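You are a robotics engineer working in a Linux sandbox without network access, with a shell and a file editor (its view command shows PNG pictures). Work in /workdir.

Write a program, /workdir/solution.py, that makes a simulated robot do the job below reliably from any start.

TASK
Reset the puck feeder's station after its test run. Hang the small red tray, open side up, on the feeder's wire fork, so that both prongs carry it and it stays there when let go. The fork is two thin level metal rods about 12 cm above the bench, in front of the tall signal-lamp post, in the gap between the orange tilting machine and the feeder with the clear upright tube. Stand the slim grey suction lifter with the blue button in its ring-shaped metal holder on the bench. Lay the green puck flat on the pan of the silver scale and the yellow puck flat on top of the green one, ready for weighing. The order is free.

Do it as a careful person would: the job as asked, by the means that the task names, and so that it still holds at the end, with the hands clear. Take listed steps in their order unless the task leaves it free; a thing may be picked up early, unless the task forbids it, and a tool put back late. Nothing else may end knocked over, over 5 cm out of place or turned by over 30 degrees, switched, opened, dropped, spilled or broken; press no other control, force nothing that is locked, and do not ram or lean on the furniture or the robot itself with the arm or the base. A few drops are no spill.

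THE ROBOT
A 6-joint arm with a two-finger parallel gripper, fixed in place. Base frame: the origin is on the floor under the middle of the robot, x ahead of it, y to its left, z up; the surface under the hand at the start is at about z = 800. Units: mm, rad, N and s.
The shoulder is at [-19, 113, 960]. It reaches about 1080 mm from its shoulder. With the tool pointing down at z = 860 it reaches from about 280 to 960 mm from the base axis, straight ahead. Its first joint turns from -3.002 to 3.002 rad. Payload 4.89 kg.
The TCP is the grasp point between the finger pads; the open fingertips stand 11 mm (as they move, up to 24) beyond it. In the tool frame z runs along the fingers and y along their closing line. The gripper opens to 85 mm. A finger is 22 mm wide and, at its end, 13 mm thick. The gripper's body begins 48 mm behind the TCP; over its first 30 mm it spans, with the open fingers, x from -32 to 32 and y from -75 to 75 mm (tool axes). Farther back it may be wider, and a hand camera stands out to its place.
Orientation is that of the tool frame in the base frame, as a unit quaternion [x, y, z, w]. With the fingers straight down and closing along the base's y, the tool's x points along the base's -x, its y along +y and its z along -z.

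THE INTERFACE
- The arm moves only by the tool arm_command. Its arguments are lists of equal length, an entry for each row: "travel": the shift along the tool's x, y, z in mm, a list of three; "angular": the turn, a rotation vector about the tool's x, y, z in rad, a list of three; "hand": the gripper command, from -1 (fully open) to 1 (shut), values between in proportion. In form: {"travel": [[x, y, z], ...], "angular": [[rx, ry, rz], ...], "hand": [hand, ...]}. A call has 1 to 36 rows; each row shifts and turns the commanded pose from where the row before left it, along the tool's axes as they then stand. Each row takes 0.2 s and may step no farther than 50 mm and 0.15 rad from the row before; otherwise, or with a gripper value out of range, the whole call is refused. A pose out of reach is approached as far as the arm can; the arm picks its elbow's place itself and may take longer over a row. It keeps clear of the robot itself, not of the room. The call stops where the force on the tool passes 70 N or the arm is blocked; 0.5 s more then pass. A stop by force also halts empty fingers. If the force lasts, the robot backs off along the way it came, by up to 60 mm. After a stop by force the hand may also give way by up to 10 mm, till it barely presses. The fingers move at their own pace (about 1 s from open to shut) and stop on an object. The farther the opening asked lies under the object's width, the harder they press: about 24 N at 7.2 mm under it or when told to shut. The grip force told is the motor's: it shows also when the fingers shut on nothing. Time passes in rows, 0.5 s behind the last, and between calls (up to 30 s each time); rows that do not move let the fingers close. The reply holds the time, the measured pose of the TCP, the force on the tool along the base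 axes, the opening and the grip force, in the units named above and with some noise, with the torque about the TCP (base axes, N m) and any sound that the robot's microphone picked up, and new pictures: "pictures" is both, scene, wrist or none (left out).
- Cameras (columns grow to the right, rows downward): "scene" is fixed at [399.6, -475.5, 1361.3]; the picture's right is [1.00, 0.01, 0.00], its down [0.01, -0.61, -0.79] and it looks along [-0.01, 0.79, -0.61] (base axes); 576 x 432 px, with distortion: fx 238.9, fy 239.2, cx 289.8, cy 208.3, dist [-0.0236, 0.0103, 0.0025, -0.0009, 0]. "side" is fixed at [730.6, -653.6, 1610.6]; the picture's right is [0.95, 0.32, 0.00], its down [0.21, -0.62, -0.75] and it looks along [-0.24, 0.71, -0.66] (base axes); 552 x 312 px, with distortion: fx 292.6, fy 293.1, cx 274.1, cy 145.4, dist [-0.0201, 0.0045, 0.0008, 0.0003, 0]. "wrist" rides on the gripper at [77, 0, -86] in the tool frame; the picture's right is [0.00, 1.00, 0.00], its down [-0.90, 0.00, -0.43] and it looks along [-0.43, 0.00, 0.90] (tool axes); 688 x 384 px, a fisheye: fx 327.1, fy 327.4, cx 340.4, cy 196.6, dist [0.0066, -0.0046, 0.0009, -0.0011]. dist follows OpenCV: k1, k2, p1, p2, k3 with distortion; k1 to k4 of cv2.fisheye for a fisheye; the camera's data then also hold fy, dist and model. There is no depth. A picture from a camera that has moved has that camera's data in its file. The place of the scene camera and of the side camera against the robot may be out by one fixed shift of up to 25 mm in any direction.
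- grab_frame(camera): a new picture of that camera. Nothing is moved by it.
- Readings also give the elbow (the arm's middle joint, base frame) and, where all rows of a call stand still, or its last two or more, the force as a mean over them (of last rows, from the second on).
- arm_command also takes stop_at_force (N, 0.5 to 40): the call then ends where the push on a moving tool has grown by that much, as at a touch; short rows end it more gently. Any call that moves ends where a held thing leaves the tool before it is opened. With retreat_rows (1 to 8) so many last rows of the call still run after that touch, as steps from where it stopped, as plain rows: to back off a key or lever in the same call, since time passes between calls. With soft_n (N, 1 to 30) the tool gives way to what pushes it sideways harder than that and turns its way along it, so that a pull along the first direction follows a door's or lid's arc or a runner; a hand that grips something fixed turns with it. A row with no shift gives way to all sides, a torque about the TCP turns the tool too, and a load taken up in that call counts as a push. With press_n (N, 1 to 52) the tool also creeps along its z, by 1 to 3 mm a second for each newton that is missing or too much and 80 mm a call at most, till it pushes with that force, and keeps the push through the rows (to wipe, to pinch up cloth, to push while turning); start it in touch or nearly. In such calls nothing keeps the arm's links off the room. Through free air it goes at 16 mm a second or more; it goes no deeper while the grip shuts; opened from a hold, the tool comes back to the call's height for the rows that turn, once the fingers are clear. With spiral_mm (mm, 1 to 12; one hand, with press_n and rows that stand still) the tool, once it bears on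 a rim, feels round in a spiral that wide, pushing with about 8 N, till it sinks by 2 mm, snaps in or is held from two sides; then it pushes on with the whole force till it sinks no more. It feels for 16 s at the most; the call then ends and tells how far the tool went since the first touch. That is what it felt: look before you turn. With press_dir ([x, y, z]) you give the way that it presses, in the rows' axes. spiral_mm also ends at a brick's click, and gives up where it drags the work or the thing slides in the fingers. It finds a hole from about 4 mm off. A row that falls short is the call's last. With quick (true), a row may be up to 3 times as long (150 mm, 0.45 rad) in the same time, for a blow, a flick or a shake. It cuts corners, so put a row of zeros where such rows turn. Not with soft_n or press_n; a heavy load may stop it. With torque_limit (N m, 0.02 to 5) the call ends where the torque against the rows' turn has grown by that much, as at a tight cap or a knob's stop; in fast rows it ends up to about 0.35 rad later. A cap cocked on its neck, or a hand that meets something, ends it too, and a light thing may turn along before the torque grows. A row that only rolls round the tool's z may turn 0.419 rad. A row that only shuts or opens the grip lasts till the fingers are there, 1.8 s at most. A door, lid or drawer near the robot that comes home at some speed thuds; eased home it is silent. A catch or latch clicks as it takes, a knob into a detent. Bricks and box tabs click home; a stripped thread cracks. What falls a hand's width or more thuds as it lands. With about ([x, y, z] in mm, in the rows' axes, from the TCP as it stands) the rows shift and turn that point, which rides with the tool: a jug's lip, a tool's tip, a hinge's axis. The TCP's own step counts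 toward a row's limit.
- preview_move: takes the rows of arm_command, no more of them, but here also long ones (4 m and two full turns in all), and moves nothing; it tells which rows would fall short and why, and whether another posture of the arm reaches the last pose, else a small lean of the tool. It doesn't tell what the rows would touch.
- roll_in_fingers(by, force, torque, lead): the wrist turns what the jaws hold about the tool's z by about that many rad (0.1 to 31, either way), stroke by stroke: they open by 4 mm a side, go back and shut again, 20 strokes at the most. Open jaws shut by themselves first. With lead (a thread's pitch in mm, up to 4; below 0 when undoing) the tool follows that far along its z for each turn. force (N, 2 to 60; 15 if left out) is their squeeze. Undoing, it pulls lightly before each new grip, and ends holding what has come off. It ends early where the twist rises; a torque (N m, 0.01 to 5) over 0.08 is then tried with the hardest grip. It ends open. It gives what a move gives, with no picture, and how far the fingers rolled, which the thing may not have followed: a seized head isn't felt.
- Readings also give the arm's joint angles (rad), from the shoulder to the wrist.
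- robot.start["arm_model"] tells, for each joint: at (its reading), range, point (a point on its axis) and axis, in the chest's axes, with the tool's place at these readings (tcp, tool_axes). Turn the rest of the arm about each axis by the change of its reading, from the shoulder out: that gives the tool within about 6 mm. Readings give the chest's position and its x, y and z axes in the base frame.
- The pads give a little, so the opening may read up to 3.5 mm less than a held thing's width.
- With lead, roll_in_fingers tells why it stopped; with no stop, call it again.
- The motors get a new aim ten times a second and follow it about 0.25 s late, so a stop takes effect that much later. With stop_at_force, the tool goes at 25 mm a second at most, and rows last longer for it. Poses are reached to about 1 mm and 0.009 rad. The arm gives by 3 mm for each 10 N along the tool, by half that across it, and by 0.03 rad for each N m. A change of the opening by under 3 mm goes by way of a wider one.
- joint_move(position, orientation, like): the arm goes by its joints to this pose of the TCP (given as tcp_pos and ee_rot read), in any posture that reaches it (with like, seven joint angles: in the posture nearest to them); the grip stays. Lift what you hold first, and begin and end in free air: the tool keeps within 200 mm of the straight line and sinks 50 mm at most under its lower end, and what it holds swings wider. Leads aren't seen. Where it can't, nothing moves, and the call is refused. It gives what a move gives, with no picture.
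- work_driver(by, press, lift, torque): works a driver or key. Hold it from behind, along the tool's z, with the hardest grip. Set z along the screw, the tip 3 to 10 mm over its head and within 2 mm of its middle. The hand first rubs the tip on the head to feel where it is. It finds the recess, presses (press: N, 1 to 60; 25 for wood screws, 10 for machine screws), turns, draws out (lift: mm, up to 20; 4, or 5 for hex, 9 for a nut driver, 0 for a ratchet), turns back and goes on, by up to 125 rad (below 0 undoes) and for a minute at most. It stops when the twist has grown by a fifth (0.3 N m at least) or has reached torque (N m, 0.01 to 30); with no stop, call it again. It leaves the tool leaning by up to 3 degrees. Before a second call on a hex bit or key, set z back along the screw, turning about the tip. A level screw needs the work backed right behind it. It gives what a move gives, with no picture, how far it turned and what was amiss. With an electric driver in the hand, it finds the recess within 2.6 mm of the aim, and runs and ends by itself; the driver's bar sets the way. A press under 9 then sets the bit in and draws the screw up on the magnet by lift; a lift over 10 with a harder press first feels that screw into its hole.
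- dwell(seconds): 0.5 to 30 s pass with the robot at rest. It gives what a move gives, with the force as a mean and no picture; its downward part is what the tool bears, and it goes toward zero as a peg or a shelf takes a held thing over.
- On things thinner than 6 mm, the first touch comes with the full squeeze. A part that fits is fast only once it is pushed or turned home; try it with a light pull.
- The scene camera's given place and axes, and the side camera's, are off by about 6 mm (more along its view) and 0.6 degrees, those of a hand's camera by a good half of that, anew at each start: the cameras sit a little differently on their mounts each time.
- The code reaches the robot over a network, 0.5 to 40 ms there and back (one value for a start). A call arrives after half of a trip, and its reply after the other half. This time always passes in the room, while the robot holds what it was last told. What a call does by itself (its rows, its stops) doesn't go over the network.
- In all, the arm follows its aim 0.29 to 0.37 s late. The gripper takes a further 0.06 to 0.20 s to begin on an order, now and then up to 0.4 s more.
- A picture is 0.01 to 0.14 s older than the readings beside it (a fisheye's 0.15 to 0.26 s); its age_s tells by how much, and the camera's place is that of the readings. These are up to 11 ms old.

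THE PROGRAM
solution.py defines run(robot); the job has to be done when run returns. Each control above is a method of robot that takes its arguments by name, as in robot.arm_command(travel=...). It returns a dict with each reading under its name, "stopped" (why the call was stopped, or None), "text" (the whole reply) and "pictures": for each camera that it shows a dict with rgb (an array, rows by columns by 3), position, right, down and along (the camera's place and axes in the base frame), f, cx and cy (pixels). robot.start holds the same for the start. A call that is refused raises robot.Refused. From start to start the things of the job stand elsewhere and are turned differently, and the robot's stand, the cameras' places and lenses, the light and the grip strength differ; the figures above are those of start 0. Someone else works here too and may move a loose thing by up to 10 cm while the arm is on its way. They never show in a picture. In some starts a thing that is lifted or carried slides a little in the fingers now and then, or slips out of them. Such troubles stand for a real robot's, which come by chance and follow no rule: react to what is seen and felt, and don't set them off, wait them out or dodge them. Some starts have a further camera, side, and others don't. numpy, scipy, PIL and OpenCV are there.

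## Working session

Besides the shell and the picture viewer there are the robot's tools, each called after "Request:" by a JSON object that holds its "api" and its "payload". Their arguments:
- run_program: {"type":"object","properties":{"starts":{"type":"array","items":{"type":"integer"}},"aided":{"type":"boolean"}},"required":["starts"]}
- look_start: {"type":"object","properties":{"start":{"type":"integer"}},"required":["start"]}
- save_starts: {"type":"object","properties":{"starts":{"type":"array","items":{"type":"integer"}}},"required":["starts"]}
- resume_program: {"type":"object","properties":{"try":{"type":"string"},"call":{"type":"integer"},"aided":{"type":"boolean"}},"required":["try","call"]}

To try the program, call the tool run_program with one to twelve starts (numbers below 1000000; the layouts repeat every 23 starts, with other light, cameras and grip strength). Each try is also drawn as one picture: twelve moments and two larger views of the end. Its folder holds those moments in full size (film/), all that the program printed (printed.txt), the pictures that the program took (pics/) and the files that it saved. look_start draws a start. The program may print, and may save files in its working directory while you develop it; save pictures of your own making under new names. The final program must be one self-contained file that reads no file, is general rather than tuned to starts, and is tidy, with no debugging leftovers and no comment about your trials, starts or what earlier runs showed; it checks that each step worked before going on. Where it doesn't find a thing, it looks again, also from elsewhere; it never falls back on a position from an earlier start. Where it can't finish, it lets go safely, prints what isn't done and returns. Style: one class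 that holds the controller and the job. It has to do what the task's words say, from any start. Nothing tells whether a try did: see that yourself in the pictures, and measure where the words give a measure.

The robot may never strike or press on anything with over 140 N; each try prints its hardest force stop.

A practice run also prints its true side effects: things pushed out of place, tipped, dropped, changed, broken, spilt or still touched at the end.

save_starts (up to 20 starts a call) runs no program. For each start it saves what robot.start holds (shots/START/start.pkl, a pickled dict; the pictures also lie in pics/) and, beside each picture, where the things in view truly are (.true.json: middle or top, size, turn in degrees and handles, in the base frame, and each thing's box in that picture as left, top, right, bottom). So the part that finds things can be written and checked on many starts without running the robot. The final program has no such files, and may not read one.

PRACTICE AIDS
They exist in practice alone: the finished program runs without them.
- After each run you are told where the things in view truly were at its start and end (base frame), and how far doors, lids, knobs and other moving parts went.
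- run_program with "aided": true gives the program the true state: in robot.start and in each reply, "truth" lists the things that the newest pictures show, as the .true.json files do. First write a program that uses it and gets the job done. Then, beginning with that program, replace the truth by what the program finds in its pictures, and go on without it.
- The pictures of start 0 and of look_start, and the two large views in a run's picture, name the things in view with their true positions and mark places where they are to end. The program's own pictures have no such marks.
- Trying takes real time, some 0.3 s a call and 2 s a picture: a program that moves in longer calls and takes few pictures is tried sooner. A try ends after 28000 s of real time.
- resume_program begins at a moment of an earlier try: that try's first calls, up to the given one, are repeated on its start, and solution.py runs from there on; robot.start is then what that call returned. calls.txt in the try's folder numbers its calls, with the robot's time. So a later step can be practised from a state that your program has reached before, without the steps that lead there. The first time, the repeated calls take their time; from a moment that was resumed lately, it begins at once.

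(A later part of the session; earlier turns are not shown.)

```bash
cd /workdir; cat > tab.py <<'E'
import json,pickle,glob,numpy as np
for s in range(40):
    d=pickle.load(open(f'shots/{s}/start.pkl','rb'))
    T={}
    for f in sorted(glob.glob(f'shots/{s}/pics/*.true.json')):
        for t in json.load(open(f))['things']:
            T[(t['name'],tuple(t.get('centre',t.get('top'))))]=t
    print(s,'tcp',d['tcp_pos'],'cams',[(k,np.round(v['position']).tolist(),v['rgb'].shape[:2],round(v['f'])) for k,v in d.get('pictures',{k:d[k] for k in ('scene','side','wrist') if k in d}).items()], 'chest',d['chest position'])
    print('    ','; '.join(f"{k[0][:10]} {[int(x) for x in k[1]]} y{t.get('yaw',t.get('now'))} t{t.get('tilt','')} {t.get('size','')}" for k,t in T.items()))
E
python3 tab.py
```

```text
0 tcp [354.4, 368.4, 1220.8] cams [('scene', [400.0, -476.0, 1361.0], (432, 576), 239), ('wrist', [277.0, 368.0, 1307.0], (384, 688), 327), ('side', [731.0, -654.0, 1611.0], (312, 552), 293)] chest [-0.1, -0.0, 960.1]
     catch tray [346, 27, 817] y-52.0 t0 [90.0, 120.0, 35.0]; tray fork  [611, 505, 925] y0.0 t [92.0, 124.0]; suction li [689, -114, 864] y88.0 t0 [31.0, 31.0, 129.0]; lifter hol [735, -270, 842] y0.0 t [36.0, 36.0]; puck [806, -17, 810] y162.0 t0 [54.0, 54.0, 20.0]; bench scal [345, -245, 818] y0.0 t [146.0, 140.0]; puck [799, 279, 810] y55.0 t0 [54.0, 54.0, 20.0]; orange cra [474, 369, 1057] y41.0 t 
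1 tcp [529.5, 105.1, 1232.7] cams [('scene', [396.0, -623.0, 1366.0], (432, 576), 234), ('wrist', [454.0, 105.0, 1318.0], (384, 688), 327), ('side', [21.0, 1049.0, 1815.0], (312, 552), 285)] chest [0.0, 0.0, 960.1]
     catch tray [393, 383, 817] y167.0 t0 [90.0, 120.0, 35.0]; tray fork  [75, 789, 925] y45.0 t [92.0, 124.0]; suction li [639, 488, 864] y-55.0 t0 [31.0, 31.0, 129.0]; lifter hol [711, 329, 842] y45.0 t [36.0, 36.0]; puck [545, 681, 810] y-155.0 t0 [54.0, 54.0, 20.0]; bench scal [406, 82, 818] y45.0 t [146.0, 140.0]; puck [443, 709, 810] y155.0 t0 [54.0, 54.0, 20.0]; bench scal [518, 47, 819] y-0.0 t ; square blo [579, 156, 814] y50.0 t0 [30.0, 30.0, 20.0]; square blo [535, 200, 814] y56.0 t0 [30.0, 30.0, 20.0]; bench scal [419, 69, 809] y45.0 t0 [170.0, 220.0, 18.0]; square blo [622, 199, 814] y37.0 t0 [30.0, 30.0, 20.0]; square blo [578, 243, 814] y42.0 t0 [30.0, 30.0, 20.0]
2 tcp [500.3, -252.9, 1196.3] cams [('scene', [234.0, -632.0, 1519.0], (432, 576), 270), ('wrist', [423.0, -254.0, 1282.0], (384, 688), 327), ('side', [1219.0, -231.0, 1706.0], (312, 552), 341)] chest [-0.0, -0.0, 960.0]
     catch tray [504, -85, 817] y105.0 t0 [90.0, 120.0, 35.0]; tray fork  [661, 455, 925] y0.0 t [92.0, 124.0]; suction li [708, -209, 864] y88.0 t0 [31.0, 31.0, 129.0]; lifter hol [785, -320, 842] y0.0 t [36.0, 36.0]; puck [761, -127, 810] y-44.0 t0 [54.0, 54.0, 20.0]; bench scal [395, -339, 818] y0.0 t [146.0, 140.0]; puck [755, 168, 810] y124.0 t0 [54.0, 54.0, 20.0]; lifter but [708, -209, 931] y-0.0 t ; square blo [570, -347, 814] y11.0 t0 [30.0, 30.0, 20.0]; bench scal [395, -357, 809] y0.0 t0 [170.0, 220.0, 18.0]; square blo [630, -347, 814] y-3.0 t0 [30.0, 30.0, 20.0]; square blo [570, -409, 814] y5.0 t0 [30.0, 30.0, 20.0]; bench scal [450, -443, 819] y-0.0 t ;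 block tray [630, -377, 808] y-1.0 t0 [200.0, 140.0, 16.0]; square blo [630, -409, 814] y-8.0 t0 [30.0, 30.0, 20.0]; square blo [690, -347, 814] y6.0 t0 [30.0, 30.0, 20.0]
3 tcp [532.8, 4.3, 1198.5] cams [('scene', [401.0, -633.0, 1514.0], (432, 576), 203), ('wrist', [456.0, 4.0, 1284.0], (384, 688), 327), ('side', [140.0, -860.0, 2063.0], (312, 552), 356)] chest [0.1, 0.0, 960.0]
     catch tray [402, -209, 817] y91.0 t0 [90.0, 120.0, 35.0]; tray fork  [931, -75, 925] y-45.0 t [92.0, 124.0]; suction li [726, -408, 864] y85.0 t0 [31.0, 31.0, 129.0]; lifter hol [471, -710, 842] y-45.0 t [36.0, 36.0]; puck [776, -546, 810] y-9.0 t0 [54.0, 54.0, 20.0]; bench scal [285, -344, 818] y-45.0 t [146.0, 140.0]; puck [818, -338, 810] y118.0 t0 [54.0, 54.0, 20.0]; orange cra [738, -74, 1057] y41.0 t 
4 tcp [551.1, -101.8, 1174.8] cams [('scene', [400.0, -634.0, 1514.0], (432, 576), 222), ('wrist', [475.0, -102.0, 1261.0], (384, 688), 327), ('side', [342.0, -1055.0, 1628.0], (312, 552), 303)] chest [0.0, -0.2, 960.1]
     catch tray [334, -263, 817] y41.0 t0 [90.0, 120.0, 35.0]; tray fork  [860, -75, 925] y-45.0 t [92.0, 124.0]; suction li [552, -493, 864] y-96.0 t0 [31.0, 31.0, 129.0]; lifter hol [400, -710, 842] y-45.0 t [36.0, 36.0]; puck [600, -647, 810] y75.0 t0 [54.0, 54.0, 20.0]; bench scal [156, -402, 818] y-45.0 t [146.0, 140.0]; puck [764, -447, 810] y-162.0 t0 [54.0, 54.0, 20.0]; orange cra [667, -74, 1057] y41.0 t 
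5 tcp [494.3, -263.9, 1228.6] cams [('scene', [413.0, -497.0, 1512.0], (432, 576), 265), ('wrist', [417.0, -264.0, 1314.0], (384, 688), 327), ('side', [415.0, -837.0, 1743.0], (312, 552), 265)] chest [0.1, 0.1, 960.0]
     catch tray [567, -306, 817] y-163.0 t0 [90.0, 120.0, 35.0]; tray fork  [931, -75, 925] y-45.0 t [92.0, 124.0]; suction li [710, -373, 864] y-83.0 t0 [31.0, 31.0, 129.0]; lifter hol [471, -710, 842] y-45.0 t [36.0, 36.0]; puck [639, -426, 810] y173.0 t0 [54.0, 54.0, 20.0]; bench scal [335, -294, 818] y-45.0 t [146.0, 140.0]; puck [743, -527, 810] y45.0 t0 [54.0, 54.0, 20.0]; orange cra [738, -74, 1057] y41.0 t ; lifter but [710, -373, 931] y-0.0 t ; square blo [453, -423, 814] y-34.0 t0 [30.0, 30.0, 20.0]
6 tcp [552.7, -94.0, 1168.0] cams [('scene', [412.0, -479.0, 1363.0], (432, 576), 294), ('wrist', [477.0, -94.0, 1254.0], (384, 688), 327), ('side', [208.0, 841.0, 2097.0], (312, 552), 434)] chest [-0.1, -0.0, 959.9]
     catch tray [507, 190, 817] y-173.0 t0 [90.0, 120.0, 35.0]; tray fork  [711, 605, 925] y0.0 t [92.0, 124.0]; suction li [750, 18, 864] y-38.0 t0 [31.0, 31.0, 129.0]; lifter hol [835, -170, 842] y0.0 t [36.0, 36.0]; puck [888, 93, 810] y54.0 t0 [54.0, 54.0, 20.0]; bench scal [445, -113, 818] y0.0 t [146.0, 140.0]; puck [782, 273, 810] y-144.0 t0 [54.0, 54.0, 20.0]; lifter but [750, 18, 931] y-0.0 t ; square blo [620, -121, 814] y11.0 t0 [30.0, 30.0, 20.0]; square blo [620, -183, 814] y5.0 t0 [30.0, 30.0, 20.0]; bench scal [500, -217, 819] y-0.0 t ; bench scal [445, -131, 809] y0.0 t0 [170.0, 220.0, 18.0]; square blo [680, -121, 814] y-3.0 t0 [30.0, 30.0, 20.0]; square blo [680, -183, 814] y-8.0 t0 [30.0, 30.0, 20.0]; block tray [680, -151, 808] y-1.0 t0 [200.0, 140.0, 16.0]; square blo [740, -121, 814] y6.0 t0 [30.0, 30.0, 20.0]
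7 tcp [307.9, -360.9, 1218.7] cams [('scene', [401.0, -640.0, 1511.0], (432, 576), 232), ('wrist', [230.0, -362.0, 1304.0], (384, 688), 327), ('side', [957.0, 396.0, 2028.0], (312, 552), 434)] chest [0.1, -0.0, 960.0]
     catch tray [363, -269, 817] y23.0 t0 [90.0, 120.0, 35.0]; tray fork  [860, -146, 925] y-45.0 t [92.0, 124.0]; suction li [643, -705, 864] y32.0 t0 [31.0, 31.0, 129.0]; lifter hol [400, -781, 842] y-45.0 t [36.0, 36.0]; puck [570, -611, 810] y115.0 t0 [54.0, 54.0, 20.0]; bench scal [168, -411, 818] y-45.0 t [146.0, 140.0]; puck [780, -515, 810] y-79.0 t0 [54.0, 54.0, 20.0]; bench scal [155, -424, 809] y-45.0 t0 [170.0, 220.0, 18.0]; square blo [286, -540, 814] y-34.0 t0 [30.0, 30.0, 20.0]; orange cra [667, -145, 1057] y41.0 t 
8 tcp [533.5, -172.3, 1207.4] cams [('scene', [403.0, -475.0, 1362.0], (432, 576), 295), ('wrist', [456.0, -172.0, 1293.0], (384, 688), 327), ('side', [1244.0, -174.0, 1584.0], (312, 552), 326)] chest [0.1, -0.0, 960.1]
     catch tray [577, 111, 817] y177.0 t0 [90.0, 120.0, 35.0]; tray fork  [661, 555, 925] y0.0 t [92.0, 124.0]; suction li [775, -64, 864] y110.0 t0 [31.0, 31.0, 129.0]; lifter hol [785, -220, 842] y0.0 t [36.0, 36.0]; puck [867, -37, 810] y-152.0 t0 [54.0, 54.0, 20.0]; bench scal [395, -67, 818] y0.0 t [146.0, 140.0]; puck [764, 313, 810] y-4.0 t0 [54.0, 54.0, 20.0]; lifter but [775, -64, 931] y-0.0 t ; square blo [570, -137, 814] y5.0 t0 [30.0, 30.0, 20.0]; bench scal [450, -171, 819] y-0.0 t ; square blo [630, -137, 814] y-8.0 t0 [30.0, 30.0, 20.0]; square blo [570, -75, 814] y11.0 t0 [30.0, 30.0, 20.0]; square blo [630, -75, 814] y-3.0 t0 [30.0, 30.0, 20.0]; block tray [630, -105, 808] y-1.0 t0 [200.0, 140.0, 16.0]; square blo [690, -137, 814] y2.0 t0 [30.0, 30.0, 20.0]; bench scal [395, -85, 809] y0.0 t0 [170.0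, 220.0, 18.0]
9 tcp [494.3, -264.3, 1186.6] cams [('scene', [408.0, 630.0, 1518.0], (432, 576), 268), ('wrist', [417.0, -265.0, 1272.0], (384, 688), 327), ('side', [1081.0, -886.0, 2225.0], (312, 552), 434)] chest [-0.0, -0.2, 959.9]
     catch tray [674, 164, 817] y-30.0 t0 [90.0, 120.0, 35.0]; tray fork  [661, 555, 925] y0.0 t [92.0, 124.0]; suction li [892, -69, 864] y-136.0 t0 [31.0, 31.0, 129.0]; lifter hol [785, -220, 842] y0.0 t [36.0, 36.0]; puck [792, 202, 810] y120.0 t0 [54.0, 54.0, 20.0]; bench scal [395, -88, 818] y0.0 t [146.0, 140.0]; puck [788, 307, 810] y7.0 t0 [54.0, 54.0, 20.0]; bench scal [450, -192, 819] y-0.0 t ; square blo [570, -158, 814] y5.0 t0 [30.0, 30.0, 20.0]; square blo [630, -158, 814] y-8.0 t0 [30.0, 30.0, 20.0]; square blo [570, -96, 814] y11.0 t0 [30.0, 30.0, 20.0]; bench scal [395, -106, 809] y0.0 t0 [170.0, 220.0, 18.0]; block tray [630, -126, 808] y-1.0 t0 [200.0, 140.0, 16.0]; square blo [630, -96, 814] y-3.0 t0 [30.0, 30.0, 20.0]; square blo [690, -158, 814] y2.0 t0 [30.0, 30.0, 20.0]
10 tcp [497.4, 22.5, 1167.1] cams [('scene', [414.0, -630.0, 1361.0], (432, 576), 240), ('wrist', [421.0, 22.0, 1253.0], (384, 688), 327), ('side', [752.0, -555.0, 1624.0], (312, 552), 268)] chest [-0.1, -0.0, 960.1]
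     catch tray [481, 57, 817] y-55.0 t0 [90.0, 120.0, 35.0]; tray fork  [611, 505, 925] y0.0 t [92.0, 124.0]; suction li [859, 53, 864] y15.0 t0 [31.0, 31.0, 129.0]; lifter hol [735, -270, 842] y0.0 t [36.0, 36.0]; puck [664, 15, 810] y-87.0 t0 [54.0, 54.0, 20.0]; bench scal [345, -141, 818] y0.0 t [146.0, 140.0]; puck [815, 170, 810] y29.0 t0 [54.0, 54.0, 20.0]; orange cra [474, 369, 1057] y41.0 t ; square blo [520, -149, 814] y11.0 t0 [30.0, 30.0, 20.0]; square blo [580, -149, 814] y-3.0 t0 [30.0, 30.0, 20.0]; square blo [640, -149, 814] y6.0 t0 [30.0, 30.0, 20.0]; block tray [580, -179, 808] y-1.0 t0 [200.0, 140.0, 16.0]; square blo [520, -211, 814] y5.0 t0 [30.0, 30.0, 20.0]; bench scal [345, -159, 809] y0.0 t0 [170.0, 220.0, 18.0]; square blo [580, -211, 814] y-8.0 t0 [30.0, 30.0, 20.0]; lifter but [859, 53, 931] y-0.0 t 
11 tcp [495.9, -261.5, 1186.2] cams [('scene', [230.0, 483.0, 1516.0], (432, 576), 237), ('wrist', [420.0, -262.0, 1272.0], (384, 688), 327), ('side', [1093.0, 761.0, 2031.0], (312, 552), 434)] chest [-0.1, 0.1, 959.9]
     catch tray [485, -93, 817] y6.0 t0 [90.0, 120.0, 35.0]; suction li [669, -143, 864] y-120.0 t0 [31.0, 31.0, 129.0]; lifter hol [735, -370, 842] y0.0 t [36.0, 36.0]; puck [748, -125, 810] y-41.0 t0 [54.0, 54.0, 20.0]; bench scal [345, -377, 818] y0.0 t [146.0, 140.0]; puck [832, -22, 810] y-156.0 t0 [54.0, 54.0, 20.0]; lifter but [669, -143, 931] y-0.0 t ; square blo [520, -385, 814] y11.0 t0 [30.0, 30.0, 20.0]; square blo [580, -385, 814] y-3.0 t0 [30.0, 30.0, 20.0]; square blo [520, -447, 814] y5.0 t0 [30.0, 30.0, 20.0]; square blo [640, -385, 814] y6.0 t0 [30.0, 30.0, 20.0]; block tray [580, -415, 808] y-1.0 t0 [200.0, 140.0, 16.0]; square blo [580, -447, 814] y-8.0 t0 [30.0, 30.0, 20.0]; bench scal [345, -395, 809] y0.0 t0 [170.0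, 220.0, 18.0]; bench scal [400, -481, 819] y-0.0 t ; square blo [640, -447, 814] y2.0 t0 [30.0, 30.0, 20.0]
12 tcp [326.9, 407.3, 1204.7] cams [('scene', [392.0, 642.0, 1351.0], (432, 576), 201), ('wrist', [250.0, 407.0, 1290.0], (384, 688), 327), ('side', [1070.0, 761.0, 1544.0], (312, 552), 357)] chest [-0.1, -0.1, 959.8]
     catch tray [302, 585, 817] y95.0 t0 [90.0, 120.0, 35.0]; tray fork  [4, 860, 925] y45.0 t [92.0, 124.0]; suction li [474, 478, 864] y-63.0 t0 [31.0, 31.0, 129.0]; lifter hol [640, 400, 842] y45.0 t [36.0, 36.0]; puck [432, 528, 810] y-150.0 t0 [54.0, 54.0, 20.0]; bench scal [359, 129, 818] y45.0 t [146.0, 140.0]; puck [598, 562, 810] y4.0 t0 [54.0, 54.0, 20.0]; lifter but [474, 478, 931] y-0.0 t ; orange cra [3, 667, 1057] y41.0 t 
13 tcp [559.2, -38.3, 1160.7] cams [('scene', [401.0, -635.0, 1513.0], (432, 576), 201), ('wrist', [483.0, -39.0, 1247.0], (384, 688), 327), ('side', [53.0, -926.0, 1490.0], (312, 552), 292)] chest [0.1, 0.0, 960.1]
     catch tray [456, -193, 817] y-121.0 t0 [90.0, 120.0, 35.0]; tray fork  [931, -145, 925] y-45.0 t [92.0, 124.0]; suction li [659, -673, 864] y159.0 t0 [31.0, 31.0, 129.0]; lifter hol [471, -781, 842] y-45.0 t [36.0, 36.0]; puck [784, -554, 810] y118.0 t0 [54.0, 54.0, 20.0]; bench scal [330, -370, 818] y-45.0 t [146.0, 140.0]; puck [691, -580, 810] y49.0 t0 [54.0, 54.0, 20.0]; orange cra [738, -145, 1057] y41.0 t 
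14 tcp [488.5, -274.7, 1201.2] cams [('scene', [398.0, -635.0, 1513.0], (432, 576), 244), ('wrist', [412.0, -275.0, 1287.0], (384, 688), 327), ('side', [262.0, -1034.0, 1485.0], (312, 552), 279)] chest [0.1, 0.1, 960.0]
     catch tray [566, -430, 817] y-119.0 t0 [90.0, 120.0, 35.0]; tray fork  [860, -75, 925] y-45.0 t [92.0, 124.0]; suction li [543, -644, 864] y163.0 t0 [31.0, 31.0, 129.0]; lifter hol [400, -710, 842] y-45.0 t [36.0, 36.0]; puck [795, -331, 810] y-120.0 t0 [54.0, 54.0, 20.0]; bench scal [268, -291, 818] y-45.0 t [146.0, 140.0]; puck [813, -447, 810] y25.0 t0 [54.0, 54.0, 20.0]; orange cra [667, -74, 1057] y41.0 t ; square blo [386, -420, 814] y-34.0 t0 [30.0, 30.0, 20.0]; square blo [429, -462, 814] y-48.0 t0 [30.0, 30.0, 20.0]
15 tcp [475.0, -112.1, 1250.2] cams [('scene', [222.0, -626.0, 1520.0], (432, 576), 278), ('wrist', [398.0, -112.0, 1336.0], (384, 688), 327), ('side', [1059.0, -684.0, 1797.0], (312, 552), 415)] chest [0.1, 0.1, 960.0]
     catch tray [605, 155, 817] y88.0 t0 [90.0, 120.0, 35.0]; tray fork  [611, 655, 925] y0.0 t [92.0, 124.0]; suction li [827, 24, 864] y-114.0 t0 [31.0, 31.0, 129.0]; lifter hol [735, -120, 842] y0.0 t [36.0, 36.0]; puck [848, 172, 810] y19.0 t0 [54.0, 54.0, 20.0]; bench scal [345, -62, 818] y0.0 t [146.0, 140.0]; puck [779, 259, 810] y124.0 t0 [54.0, 54.0, 20.0]; square blo [520, -132, 814] y5.0 t0 [30.0, 30.0, 20.0]; square blo [520, -70, 814] y11.0 t0 [30.0, 30.0, 20.0]; bench scal [400, -166, 819] y-0.0 t ; square blo [580, -132, 814] y-8.0 t0 [30.0, 30.0, 20.0]
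16 tcp [518.2, 213.6, 1178.6] cams [('scene', [414.0, -628.0, 1363.0], (432, 576), 312), ('wrist', [440.0, 214.0, 1264.0], (384, 688), 327), ('side', [986.0, 839.0, 1639.0], (312, 552), 411)] chest [0.1, 0.0, 959.9]
     catch tray [628, 82, 817] y29.0 t0 [90.0, 120.0, 35.0]; tray fork  [661, 555, 925] y0.0 t [92.0, 124.0]; suction li [777, 162, 864] y6.0 t0 [31.0, 31.0, 129.0]; lifter hol [785, -220, 842] y0.0 t [36.0, 36.0]; puck [903, 120, 810] y-128.0 t0 [54.0, 54.0, 20.0]; bench scal [357, -122, 818] y0.0 t [146.0, 140.0]; puck [824, -8, 810] y-59.0 t0 [54.0, 54.0, 20.0]; orange cra [524, 419, 1057] y41.0 t ; lifter but [777, 162, 931] y-0.0 t 
17 tcp [428.9, 214.8, 1222.5] cams [('scene', [397.0, 511.0, 1352.0], (432, 576), 201), ('wrist', [353.0, 215.0, 1308.0], (384, 688), 327), ('side', [1290.0, 29.0, 2199.0], (312, 552), 434)] chest [0.1, -0.0, 960.1]
     catch tray [235, 712, 817] y-90.0 t0 [90.0, 120.0, 35.0]; tray fork  [4, 860, 925] y45.0 t [92.0, 124.0]; suction li [390, 663, 864] y155.0 t0 [31.0, 31.0, 129.0]; lifter hol [640, 400, 842] y45.0 t [36.0, 36.0]; puck [448, 728, 810] y1.0 t0 [54.0, 54.0, 20.0]; bench scal [254, 234, 818] y45.0 t [146.0, 140.0]; puck [334, 856, 810] y-140.0 t0 [54.0, 54.0, 20.0]; bench scal [366, 199, 819] y-0.0 t ; square blo [427, 308, 814] y50.0 t0 [30.0, 30.0, 20.0]; square blo [470, 351, 814] y37.0 t0 [30.0, 30.0, 20.0]; square blo [383, 352, 814] y56.0 t0 [30.0, 30.0, 20.0]; bench scal [267, 221, 809] y45.0 t0 [170.0, 220.0, 18.0]; square blo [426, 395, 814] y42.0 t0 [30.0, 30.0, 20.0]; block tray [447, 373, 808] y44.0 t0 [200.0, 140.0, 16.0]
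< truncated lines 37-42 >
....0, 36.0]; puck [786, 227, 810] y105.0 t0 [54.0, 54.0, 20.0]; bench scal [395, -212, 818] y0.0 t [146.0, 140.0]; puck [763, -51, 810] y-11.0 t0 [54.0, 54.0, 20.0]; lifter but [763, 60, 931] y-0.0 t ; square blo [570, -220, 814] y11.0 t0 [30.0, 30.0, 20.0]; square blo [630, -220, 814] y-3.0 t0 [30.0, 30.0, 20.0]; square blo [570, -282, 814] y5.0 t0 [30.0, 30.0, 20.0]; square blo [690, -220, 814] y6.0 t0 [30.0, 30.0, 20.0]; block tray [630, -250, 808] y-1.0 t0 [200.0, 140.0, 16.0]; square blo [630, -282, 814] y-8.0 t0 [30.0, 30.0, 20.0]; bench scal [395, -230, 809] y0.0 t0 [170.0, 220.0, 18.0]; square blo [690, -282, 814] y2.0 t0 [30.0, 30.0, 20.0]
21 tcp [398.6, 243.6, 1178.5] cams [('scene', [402.0, -472.0, 1369.0], (432, 576), 224), ('wrist', [322.0, 243.0, 1264.0], (384, 688), 327), ('side', [892.0, -366.0, 1579.0], (312, 552), 288)] chest [0.0, 0.1, 959.8]
     catch tray [668, 241, 817] y-67.0 t0 [90.0, 120.0, 35.0]; tray fork  [611, 705, 925] y0.0 t [92.0, 124.0]; suction li [789, 380, 864] y-21.0 t0 [31.0, 31.0, 129.0]; lifter hol [735, -70, 842] y0.0 t [36.0, 36.0]; puck [678, 389, 810] y2.0 t0 [54.0, 54.0, 20.0]; bench scal [345, 94, 818] y0.0 t [146.0, 140.0]; puck [843, 228, 810] y134.0 t0 [54.0, 54.0, 20.0]; orange cra [474, 569, 1057] y41.0 t ; bench scal [345, 76, 809] y0.0 t0 [170.0, 220.0, 18.0]; square blo [520, 86, 814] y11.0 t0 [30.0, 30.0, 20.0]; square blo [580, 86, 814] y-3.0 t0 [30.0, 30.0, 20.0]; bench scal [400, -10, 819] y-0.0 t ; square blo [520, 24, 814] y5.0 t0 [30.0, 30.0, 20.0]
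22 tcp [583.4, -83.1, 1151.5] cams [('scene', [409.0, -630.0, 1519.0], (432, 576), 263), ('wrist', [507.0, -83.0, 1237.0], (384, 688), 327), ('side', [987.0, -566.0, 1498.0], (312, 552), 304)] chest [-0.1, 0.0, 960.1]
     catch tray [430, 0, 817] y18.0 t0 [90.0, 120.0, 35.0]; tray fork  [611, 505, 925] y0.0 t [92.0, 124.0]; suction li [793, -73, 864] y-73.0 t0 [31.0, 31.0, 129.0]; lifter hol [735, -270, 842] y0.0 t [36.0, 36.0]; puck [655, 8, 810] y123.0 t0 [54.0, 54.0, 20.0]; bench scal [345, -203, 818] y0.0 t [146.0, 140.0]; puck [697, 168, 810] y37.0 t0 [54.0, 54.0, 20.0]; lifter but [793, -73, 931] y-0.0 t ; square blo [580, -211, 814] y-3.0 t0 [30.0, 30.0, 20.0]; square blo [640, -211, 814] y6.0 t0 [30.0, 30.0, 20.0]; square blo [520, -211, 814] y11.0 t0 [30.0, 30.0, 20.0]; block tray [580, -241, 808] y-1.0 t0 [200.0, 140.0, 16.0]; square blo [580, -273, 814] y-8.0 t0 [30.0, 30.0, 20.0]; square blo [640, -273, 814] y2.0 t0 [30.0, 30.0, 20.0]; square blo [520, -273, 814] y5.0 t0 [30.0, 30.0, 20.0]; pendant fe [870, -255, 917] y-0.0 t 
23 tcp [565.7, -223.1, 1154.4] cams [('scene', [232.0, 631.0, 1519.0], (432, 576), 267), ('wrist', [489.0, -224.0, 1240.0], (384, 688), 327), ('side', [1221.0, -604.0, 1930.0], (312, 552), 420)] chest [-0.1, 0.1, 960.2]
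     catch tray [346, 27, 817] y-52.0 t0 [90.0, 120.0, 35.0]; tray fork  [611, 505, 925] y0.0 t [92.0, 124.0]; suction li [689, -114, 864] y88.0 t0 [31.0, 31.0, 129.0]; lifter hol [735, -270, 842] y0.0 t [36.0, 36.0]; puck [806, -17, 810] y162.0 t0 [54.0, 54.0, 20.0]; bench scal [345, -245, 818] y0.0 t [146.0, 140.0]; puck [799, 279, 810] y55.0 t0 [54.0, 54.0, 20.0]; lifter but [689, -114, 931] y-0.0 t ; square blo [580, -253, 814] y-3.0 t0 [30.0, 30.0, 20.0]; square blo [520, -253, 814] y11.0 t0 [30.0, 30.0, 20.0]; square blo [640, -253, 814] y6.0 t0 [30.0, 30.0, 20.0]; square blo [580, -315, 814] y-8.0 t0 [30.0, 30.0, 20.0]; square blo [520, -315, 814] y5.0 t0 [30.0, 30.0, 20.0]; block tray [580, -283, 808] y-1.0 t0 [200.0, 140.0, 16.0]; square blo [640, -315, 814] y2.0 t0 [30.0, 30.0, 20.0]; pendant fe [870, -255, 917] y-0.0 t 
24 tcp [13.8, 474.0, 1229.8] cams [('scene', [212.0, 644.0, 1511.0], (432, 576), 201), ('wrist', [-62.0, 474.0, 1316.0], (384, 688), 327), ('side', [746.0, -236.0, 1541.0], (312, 552), 276)] chest [0.0, -0.0, 960.1]
     catch tray [393, 383, 817] y167.0 t0 [90.0, 120.0, 35.0]; tray fork  [75, 789, 925] y45.0 t [92.0, 124.0]; suction li [639, 488, 864] y-55.0 t0 [31.0, 31.0, 129.0]; lifter hol [711, 329, 842] y45.0 t [36.0, 36.0]; puck [545, 681, 810] y-155.0 t0 [54.0, 54.0, 20.0]; bench scal [406, 82, 818] y45.0 t [146.0, 140.0]; puck [443, 709, 810] y155.0 t0 [54.0, 54.0, 20.0]; orange cra [74, 596, 1057] y41.0 t 
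25 tcp [462.3, 229.6, 1147.2] cams [('scene', [398.0, -482.0, 1515.0], (432, 576), 264), ('wrist', [385.0, 230.0, 1232.0], (384, 688), 327), ('side', [1328.0, -304.0, 1533.0], (312, 552), 360)] chest [0.0, 0.2, 960.0]
     catch tray [504, -85, 817] y105.0 t0 [90.0, 120.0, 35.0]; tray fork  [661, 455, 925] y0.0 t [92.0, 124.0]; suction li [708, -209, 864] y88.0 t0 [31.0, 31.0, 129.0]; lifter hol [785, -320, 842] y0.0 t [36.0, 36.0]; puck [761, -127, 810] y-44.0 t0 [54.0, 54.0, 20.0]; bench scal [395, -339, 818] y0.0 t [146.0, 140.0]; puck [755, 168, 810] y124.0 t0 [54.0, 54.0, 20.0]; orange cra [524, 319, 1057] y41.0 t 
26 tcp [464.6, 94.4, 1220.4] cams [('scene', [227.0, -632.0, 1516.0], (432, 576), 228), ('wrist', [388.0, 95.0, 1306.0], (384, 688), 327), ('side', [499.0, -1058.0, 1514.0], (312, 552), 289)] chest [0.1, 0.2, 960.1]
     catch tray [402, -209, 817] y91.0 t0 [90.0, 120.0, 35.0]; tray fork  [931, -75, 925] y-45.0 t [92.0, 124.0]; suction li [726, -408, 864] y85.0 t0 [31.0, 31.0, 129.0]; lifter hol [471, -710, 842] y-45.0 t [36.0, 36.0]; puck [776, -546, 810] y-9.0 t0 [54.0, 54.0, 20.0]; bench scal [285, -344, 818] y-45.0 t [146.0, 140.0]; puck [818, -338, 810] y118.0 t0 [54.0, 54.0, 20.0]; orange cra [738, -74, 1057] y41.0 t 
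27 tcp [559.3, -37.6, 1167.9] cams [('scene', [402.0, -636.0, 1353.0], (432, 576), 201), ('wrist', [483.0, -37.0, 1254.0], (384, 688), 327), ('side', [-157.0, -408.0, 1696.0], (312, 552), 260)] chest [0.0, -0.2, 960.0]
     catch tray [334, -263, 817] y41.0 t0 [90.0, 120.0, 35.0]; tray fork  [860, -75, 925] y-45.0 t [92.0, 124.0]; suction li [552, -493, 864] y-96.0 t0 [31.0, 31.0, 129.0]; lifter hol [400, -710, 842] y-45.0 t [36.0, 36.0]; puck [600, -647, 810] y75.0 t0 [54.0, 54.0, 20.0]; bench scal [156, -402, 818] y-45.0 t [146.0, 140.0]; puck [764, -447, 810] y-162.0 t0 [54.0, 54.0, 20.0]; orange cra [667, -74, 1057] y41.0 t 
28 tcp [204.1, -440.1, 1212.7] cams [('scene', [392.0, -635.0, 1514.0], (432, 576), 201), ('wrist', [128.0, -441.0, 1298.0], (384, 688), 327), ('side', [512.0, -875.0, 1734.0], (312, 552), 282)] chest [0.0, 0.1, 959.9]
     catch tray [566, -306, 817] y-163.0 t0 [90.0, 120.0, 35.0]; tray fork  [931, -75, 925] y-45.0 t [92.0, 124.0]; suction li [710, -373, 864] y-83.0 t0 [31.0, 31.0, 129.0]; lifter hol [470, -711, 842] y-45.0 t [36.0, 36.0]; puck [639, -426, 810] y173.0 t0 [54.0, 54.0, 20.0]; bench scal [335, -294, 818] y-45.0 t [146.0, 140.0]; puck [742, -528, 810] y45.0 t0 [54.0, 54.0, 20.0]; bench scal [301, -407, 819] y-0.0 t ; bench scal [322, -307, 809] y-45.0 t0 [170.0, 220.0, 18.0]; square blo [409, -467, 814] y-40.0 t0 [30.0, 30.0, 20.0]
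29 tcp [434.2, 190.5, 1245.4] cams [('scene', [414.0, -630.0, 1522.0], (432, 576), 274), ('wrist', [358.0, 190.0, 1331.0], (384, 688), 327), ('side', [833.0, -472.0, 1660.0], (312, 552), 277)] chest [-0.0, 0.2, 960.2]
     catch tray [507, 190, 817] y-173.0 t0 [90.0, 120.0, 35.0]; tray fork  [711, 605, 925] y0.0 t [92.0, 124.0]; suction li [750, 18, 864] y-38.0 t0 [31.0, 31.0, 129.0]; lifter hol [835, -170, 842] y0.0 t [36.0, 36.0]; puck [888, 93, 810] y54.0 t0 [54.0, 54.0, 20.0]; bench scal [445, -113, 818] y0.0 t [146.0, 140.0]; puck [782, 273, 810] y-144.0 t0 [54.0, 54.0, 20.0]; orange cra [574, 469, 1057] y41.0 t 
30 tcp [550.0, -51.8, 1227.7] cams [('scene', [230.0, -634.0, 1515.0], (432, 576), 214), ('wrist', [473.0, -52.0, 1314.0], (384, 688), 327), ('side', [138.0, -1307.0, 1837.0], (312, 552), 389)] chest [0.1, -0.0, 959.9]
     catch tray [364, -269, 817] y23.0 t0 [90.0, 120.0, 35.0]; tray fork  [860, -145, 925] y-45.0 t [92.0, 124.0]; suction li [643, -705, 864] y32.0 t0 [31.0, 31.0, 129.0]; lifter hol [400, -781, 842] y-45.0 t [36.0, 36.0]; puck [570, -611, 810] y115.0 t0 [54.0, 54.0, 20.0]; bench scal [168, -411, 818] y-45.0 t [146.0, 140.0]; puck [780, -515, 810] y-79.0 t0 [54.0, 54.0, 20.0]; orange cra [667, -145, 1057] y41.0 t 
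31 tcp [272.9, 388.6, 1150.0] cams [('scene', [402.0, -625.0, 1362.0], (432, 576), 274), ('wrist', [196.0, 389.0, 1236.0], (384, 688), 327), ('side', [1230.0, -172.0, 1590.0], (312, 552), 318)] chest [0.1, 0.0, 960.0]
     catch tray [577, 111, 817] y177.0 t0 [90.0, 120.0, 35.0]; tray fork  [661, 555, 925] y0.0 t [92.0, 124.0]; suction li [775, -64, 864] y110.0 t0 [31.0, 31.0, 129.0]; lifter hol [785, -220, 842] y0.0 t [36.0, 36.0]; puck [867, -37, 810] y-152.0 t0 [54.0, 54.0, 20.0]; bench scal [395, -67, 818] y0.0 t [146.0, 140.0]; puck [764, 313, 810] y-4.0 t0 [54.0, 54.0, 20.0]; orange cra [524, 419, 1057] y41.0 t 
32 tcp [440.0, 112.1, 1161.8] cams [('scene', [405.0, -624.0, 1364.0], (432, 576), 301), ('wrist', [364.0, 112.0, 1248.0], (384, 688), 327), ('side', [551.0, -779.0, 1858.0], (312, 552), 384)] chest [-0.0, -0.1, 960.0]
     catch tray [674, 164, 817] y-30.0 t0 [90.0, 120.0, 35.0]; tray fork  [661, 555, 925] y0.0 t [92.0, 124.0]; suction li [892, -69, 864] y-136.0 t0 [31.0, 31.0, 129.0]; lifter hol [785, -220, 842] y0.0 t [36.0, 36.0]; puck [792, 202, 810] y120.0 t0 [54.0, 54.0, 20.0]; bench scal [395, -88, 818] y0.0 t [146.0, 140.0]; puck [788, 307, 810] y7.0 t0 [54.0, 54.0, 20.0]; orange cra [524, 419, 1057] y41.0 t ; bench scal [395, -106, 809] y0.0 t0 [170.0, 220.0, 18.0]; square blo [570, -96, 814] y11.0 t0 [30.0, 30.0, 20.0]; square blo [630, -96, 814] y-3.0 t0 [30.0, 30.0, 20.0]
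33 tcp [530.7, -230.5, 1188.6] cams [('scene', [413.0, -626.0, 1366.0], (432, 576), 256), ('wrist', [454.0, -230.0, 1274.0], (384, 688), 327), ('side', [945.0, -580.0, 1486.0], (312, 552), 292)] chest [0.0, 0.2, 960.2]
     catch tray [481, 57, 817] y-55.0 t0 [90.0, 120.0, 35.0]; tray fork  [611, 505, 925] y0.0 t [92.0, 124.0]; suction li [859, 53, 864] y15.0 t0 [31.0, 31.0, 129.0]; lifter hol [735, -270, 842] y0.0 t [36.0, 36.0]; puck [664, 15, 810] y-87.0 t0 [54.0, 54.0, 20.0]; bench scal [345, -141, 818] y0.0 t [146.0, 140.0]; puck [815, 170, 810] y29.0 t0 [54.0, 54.0, 20.0]; square blo [520, -211, 814] y5.0 t0 [30.0, 30.0, 20.0]; square blo [580, -211, 814] y-8.0 t0 [30.0, 30.0, 20.0]; square blo [520, -149, 814] y11.0 t0 [30.0, 30.0, 20.0]; square blo [580, -149, 814] y-3.0 t0 [30.0, 30.0, 20.0]; square blo [640, -211, 814] y2.0 t0 [30.0, 30.0, 20.0]; block tray [580, -179, 808] y-1.0 t0 [200.0, 140.0, 16.0]; bench scal [400, -245, 819] y-0.0 t ; square blo [640, -149, 814] y6.0 t0 [30.0, 30.0, 20.0]; bench scal [345, -159, 809] y0.0 t0 [170.0, 220.0, 18.0]
34 tcp [575.7, -107.5, 1145.3] cams [('scene', [231.0, -631.0, 1518.0], (432, 576), 272), ('wrist', [499.0, -107.0, 1231.0], (384, 688), 327), ('side', [1064.0, -509.0, 1736.0], (312, 552), 320)] chest [-0.1, -0.1, 960.0]
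     catch tray [485, -93, 817] y6.0 t0 [90.0, 120.0, 35.0]; tray fork  [611, 405, 925] y0.0 t [92.0, 124.0]; suction li [669, -143, 864] y-120.0 t0 [31.0, 31.0, 129.0]; lifter hol [735, -370, 842] y0.0 t [36.0, 36.0]; puck [748, -125, 810] y-41.0 t0 [54.0, 54.0, 20.0]; bench scal [345, -377, 818] y0.0 t [146.0, 140.0]; puck [832, -22, 810] y-156.0 t0 [54.0, 54.0, 20.0]; lifter but [669, -143, 931] y-0.0 t ; orange cra [474, 269, 1057] y41.0 t ; box [966, -80, 996] y1.0 t0 [30.0, 60.0, 20.0]; square blo [580, -385, 814] y-3.0 t0 [30.0, 30.0, 20.0]; square blo [520, -385, 814] y11.0 t0 [30.0, 30.0, 20.0]; square blo [640, -385, 814] y6.0 t0 [30.0, 30.0, 20.0]; box [930, 123, 1016] y1.0 t0 [30.0, 60.0, 20.0]; pendant fe [870, -355, 917] y-0.0 t 
35 tcp [296.3, 426.8, 1232.0] cams [('scene', [61.0, 650.0, 1511.0], (432, 576), 270), ('wrist', [220.0, 427.0, 1318.0], (384, 688), 327), ('side', [817.0, 887.0, 1774.0], (312, 552), 350)] chest [-0.1, -0.0, 960.1]
     catch tray [302, 585, 817] y95.0 t0 [90.0, 120.0, 35.0]; tray fork  [4, 860, 925] y45.0 t [92.0, 124.0]; suction li [474, 478, 864] y-63.0 t0 [31.0, 31.0, 129.0]; lifter hol [640, 399, 842] y45.0 t [36.0, 36.0]; puck [432, 528, 810] y-150.0 t0 [54.0, 54.0, 20.0]; bench scal [359, 129, 818] y45.0 t [146.0, 140.0]; puck [598, 562, 810] y4.0 t0 [54.0, 54.0, 20.0]; lifter but [474, 478, 931] y-0.0 t ; orange cra [4, 667, 1057] y41.0 t 
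36 tcp [91.4, -438.5, 1145.9] cams [('scene', [66.0, -636.0, 1358.0], (432, 576), 297), ('wrist', [14.0, -439.0, 1232.0], (384, 688), 327), ('side', [106.0, -855.0, 1672.0], (312, 552), 286)] chest [0.2, -0.1, 959.9]
     catch tray [456, -193, 817] y-121.0 t0 [90.0, 120.0, 35.0]; tray fork  [931, -145, 925] y-45.0 t [92.0, 124.0]; suction li [659, -673, 864] y159.0 t0 [31.0, 31.0, 129.0]; lifter hol [471, -781, 842] y-45.0 t [36.0, 36.0]; puck [784, -554, 810] y118.0 t0 [54.0, 54.0, 20.0]; bench scal [330, -370, 818] y-45.0 t [146.0, 140.0]; puck [691, -580, 810] y49.0 t0 [54.0, 54.0, 20.0]; bench scal [295, -483, 819] y-0.0 t ; bench scal [317, -383, 809] y-45.0 t0 [170.0, 220.0, 18.0]
37 tcp [470.8, 30.3, 1250.9] cams [('scene', [228.0, -633.0, 1516.0], (432, 576), 209), ('wrist', [394.0, 30.0, 1335.0], (384, 688), 327), ('side', [-10.0, -687.0, 1626.0], (312, 552), 284)] chest [0.1, 0.1, 960.1]
     catch tray [566, -430, 817] y-119.0 t0 [90.0, 120.0, 35.0]; tray fork  [860, -75, 925] y-45.0 t [92.0, 124.0]; suction li [543, -644, 864] y163.0 t0 [31.0, 31.0, 129.0]; lifter hol [400, -710, 842] y-45.0 t [36.0, 36.0]; puck [795, -331, 810] y-120.0 t0 [54.0, 54.0, 20.0]; bench scal [268, -291, 818] y-45.0 t [146.0, 140.0]; puck [813, -447, 810] y25.0 t0 [54.0, 54.0, 20.0]; orange cra [667, -74, 1057] y41.0 t 
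38 tcp [419.5, 294.4, 1218.7] cams [('scene', [226.0, -630.0, 1518.0], (432, 576), 231), ('wrist', [342.0, 294.0, 1305.0], (384, 688), 327), ('side', [654.0, -879.0, 1663.0], (312, 552), 427)] chest [0.2, 0.1, 960.0]
     catch tray [605, 155, 817] y88.0 t0 [90.0, 120.0, 35.0]; tray fork  [611, 655, 925] y0.0 t [92.0, 124.0]; suction li [827, 24, 864] y-114.0 t0 [31.0, 31.0, 129.0]; lifter hol [735, -120, 842] y0.0 t [36.0, 36.0]; puck [848, 172, 810] y19.0 t0 [54.0, 54.0, 20.0]; bench scal [345, -62, 818] y0.0 t [146.0, 140.0]; puck [779, 259, 810] y124.0 t0 [54.0, 54.0, 20.0]; orange cra [474, 519, 1057] y41.0 t 
39 tcp [473.4, 31.3, 1247.8] cams [('scene', [406.0, -478.0, 1519.0], (432, 576), 274), ('wrist', [397.0, 31.0, 1334.0], (384, 688), 327), ('side', [754.0, -420.0, 1768.0], (312, 552), 271)] chest [0.0, 0.2, 960.0]
     catch tray [628, 82, 817] y29.0 t0 [90.0, 120.0, 35.0]; tray fork  [661, 555, 925] y0.0 t [92.0, 124.0]; suction li [777, 162, 864] y6.0 t0 [31.0, 31.0, 129.0]; lifter hol [785, -220, 842] y0.0 t [36.0, 36.0]; puck [903, 120, 810] y-128.0 t0 [54.0, 54.0, 20.0]; bench scal [357, -122, 818] y0.0 t [146.0, 140.0]; puck [824, -8, 810] y-59.0 t0 [54.0, 54.0, 20.0]; orange cra [524, 419, 1057] y41.0 t 
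```

```bash
cd /workdir; cat > mont.py <<'E'
import sys,cv2,numpy as np
def mont(files,out,cols=3,scale=1.0,label=True):
    ims=[]
    for f in files:
        im=cv2.imread(f) if isinstance(f,str) else f
        if scale!=1: im=cv2.resize(im,None,fx=scale,fy=scale,interpolation=cv2.INTER_CUBIC if scale>1 else cv2.INTER_AREA)
        ims.append(im)
    h=max(i.shape[0] for i in ims);w=max(i.shape[1] for i in ims)
    rows=(len(ims)+cols-1)//cols
    M=np.zeros((rows*h,cols*w,3),np.uint8)
    for k,i in enumerate(ims):
        M[k//cols*h:k//cols*h+i.shape[0],k%cols*w:k%cols*w+i.shape[1]]=i
        if label and isinstance(files[k],str): cv2.putText(M,files[k][-32:],(k%cols*w+3,k//cols*h+12),0,0.4,(0,255,255),1)
    cv2.imwrite(out,M)
if __name__=='__main__':
    mont(sys.argv[4:],sys.argv[1],int(sys.argv[2]),float(sys.argv[3]))
E
python3 mont.py /tmp/m.png 3 1 shots/{1,2,3,9,12,17}/pics/000_scene.png; python3 mont.py /tmp/m2.png 3 1 shots/{1,2,6,7,9,12,16,17,11}/pics/000_side.png
```

```text
(no output)
```

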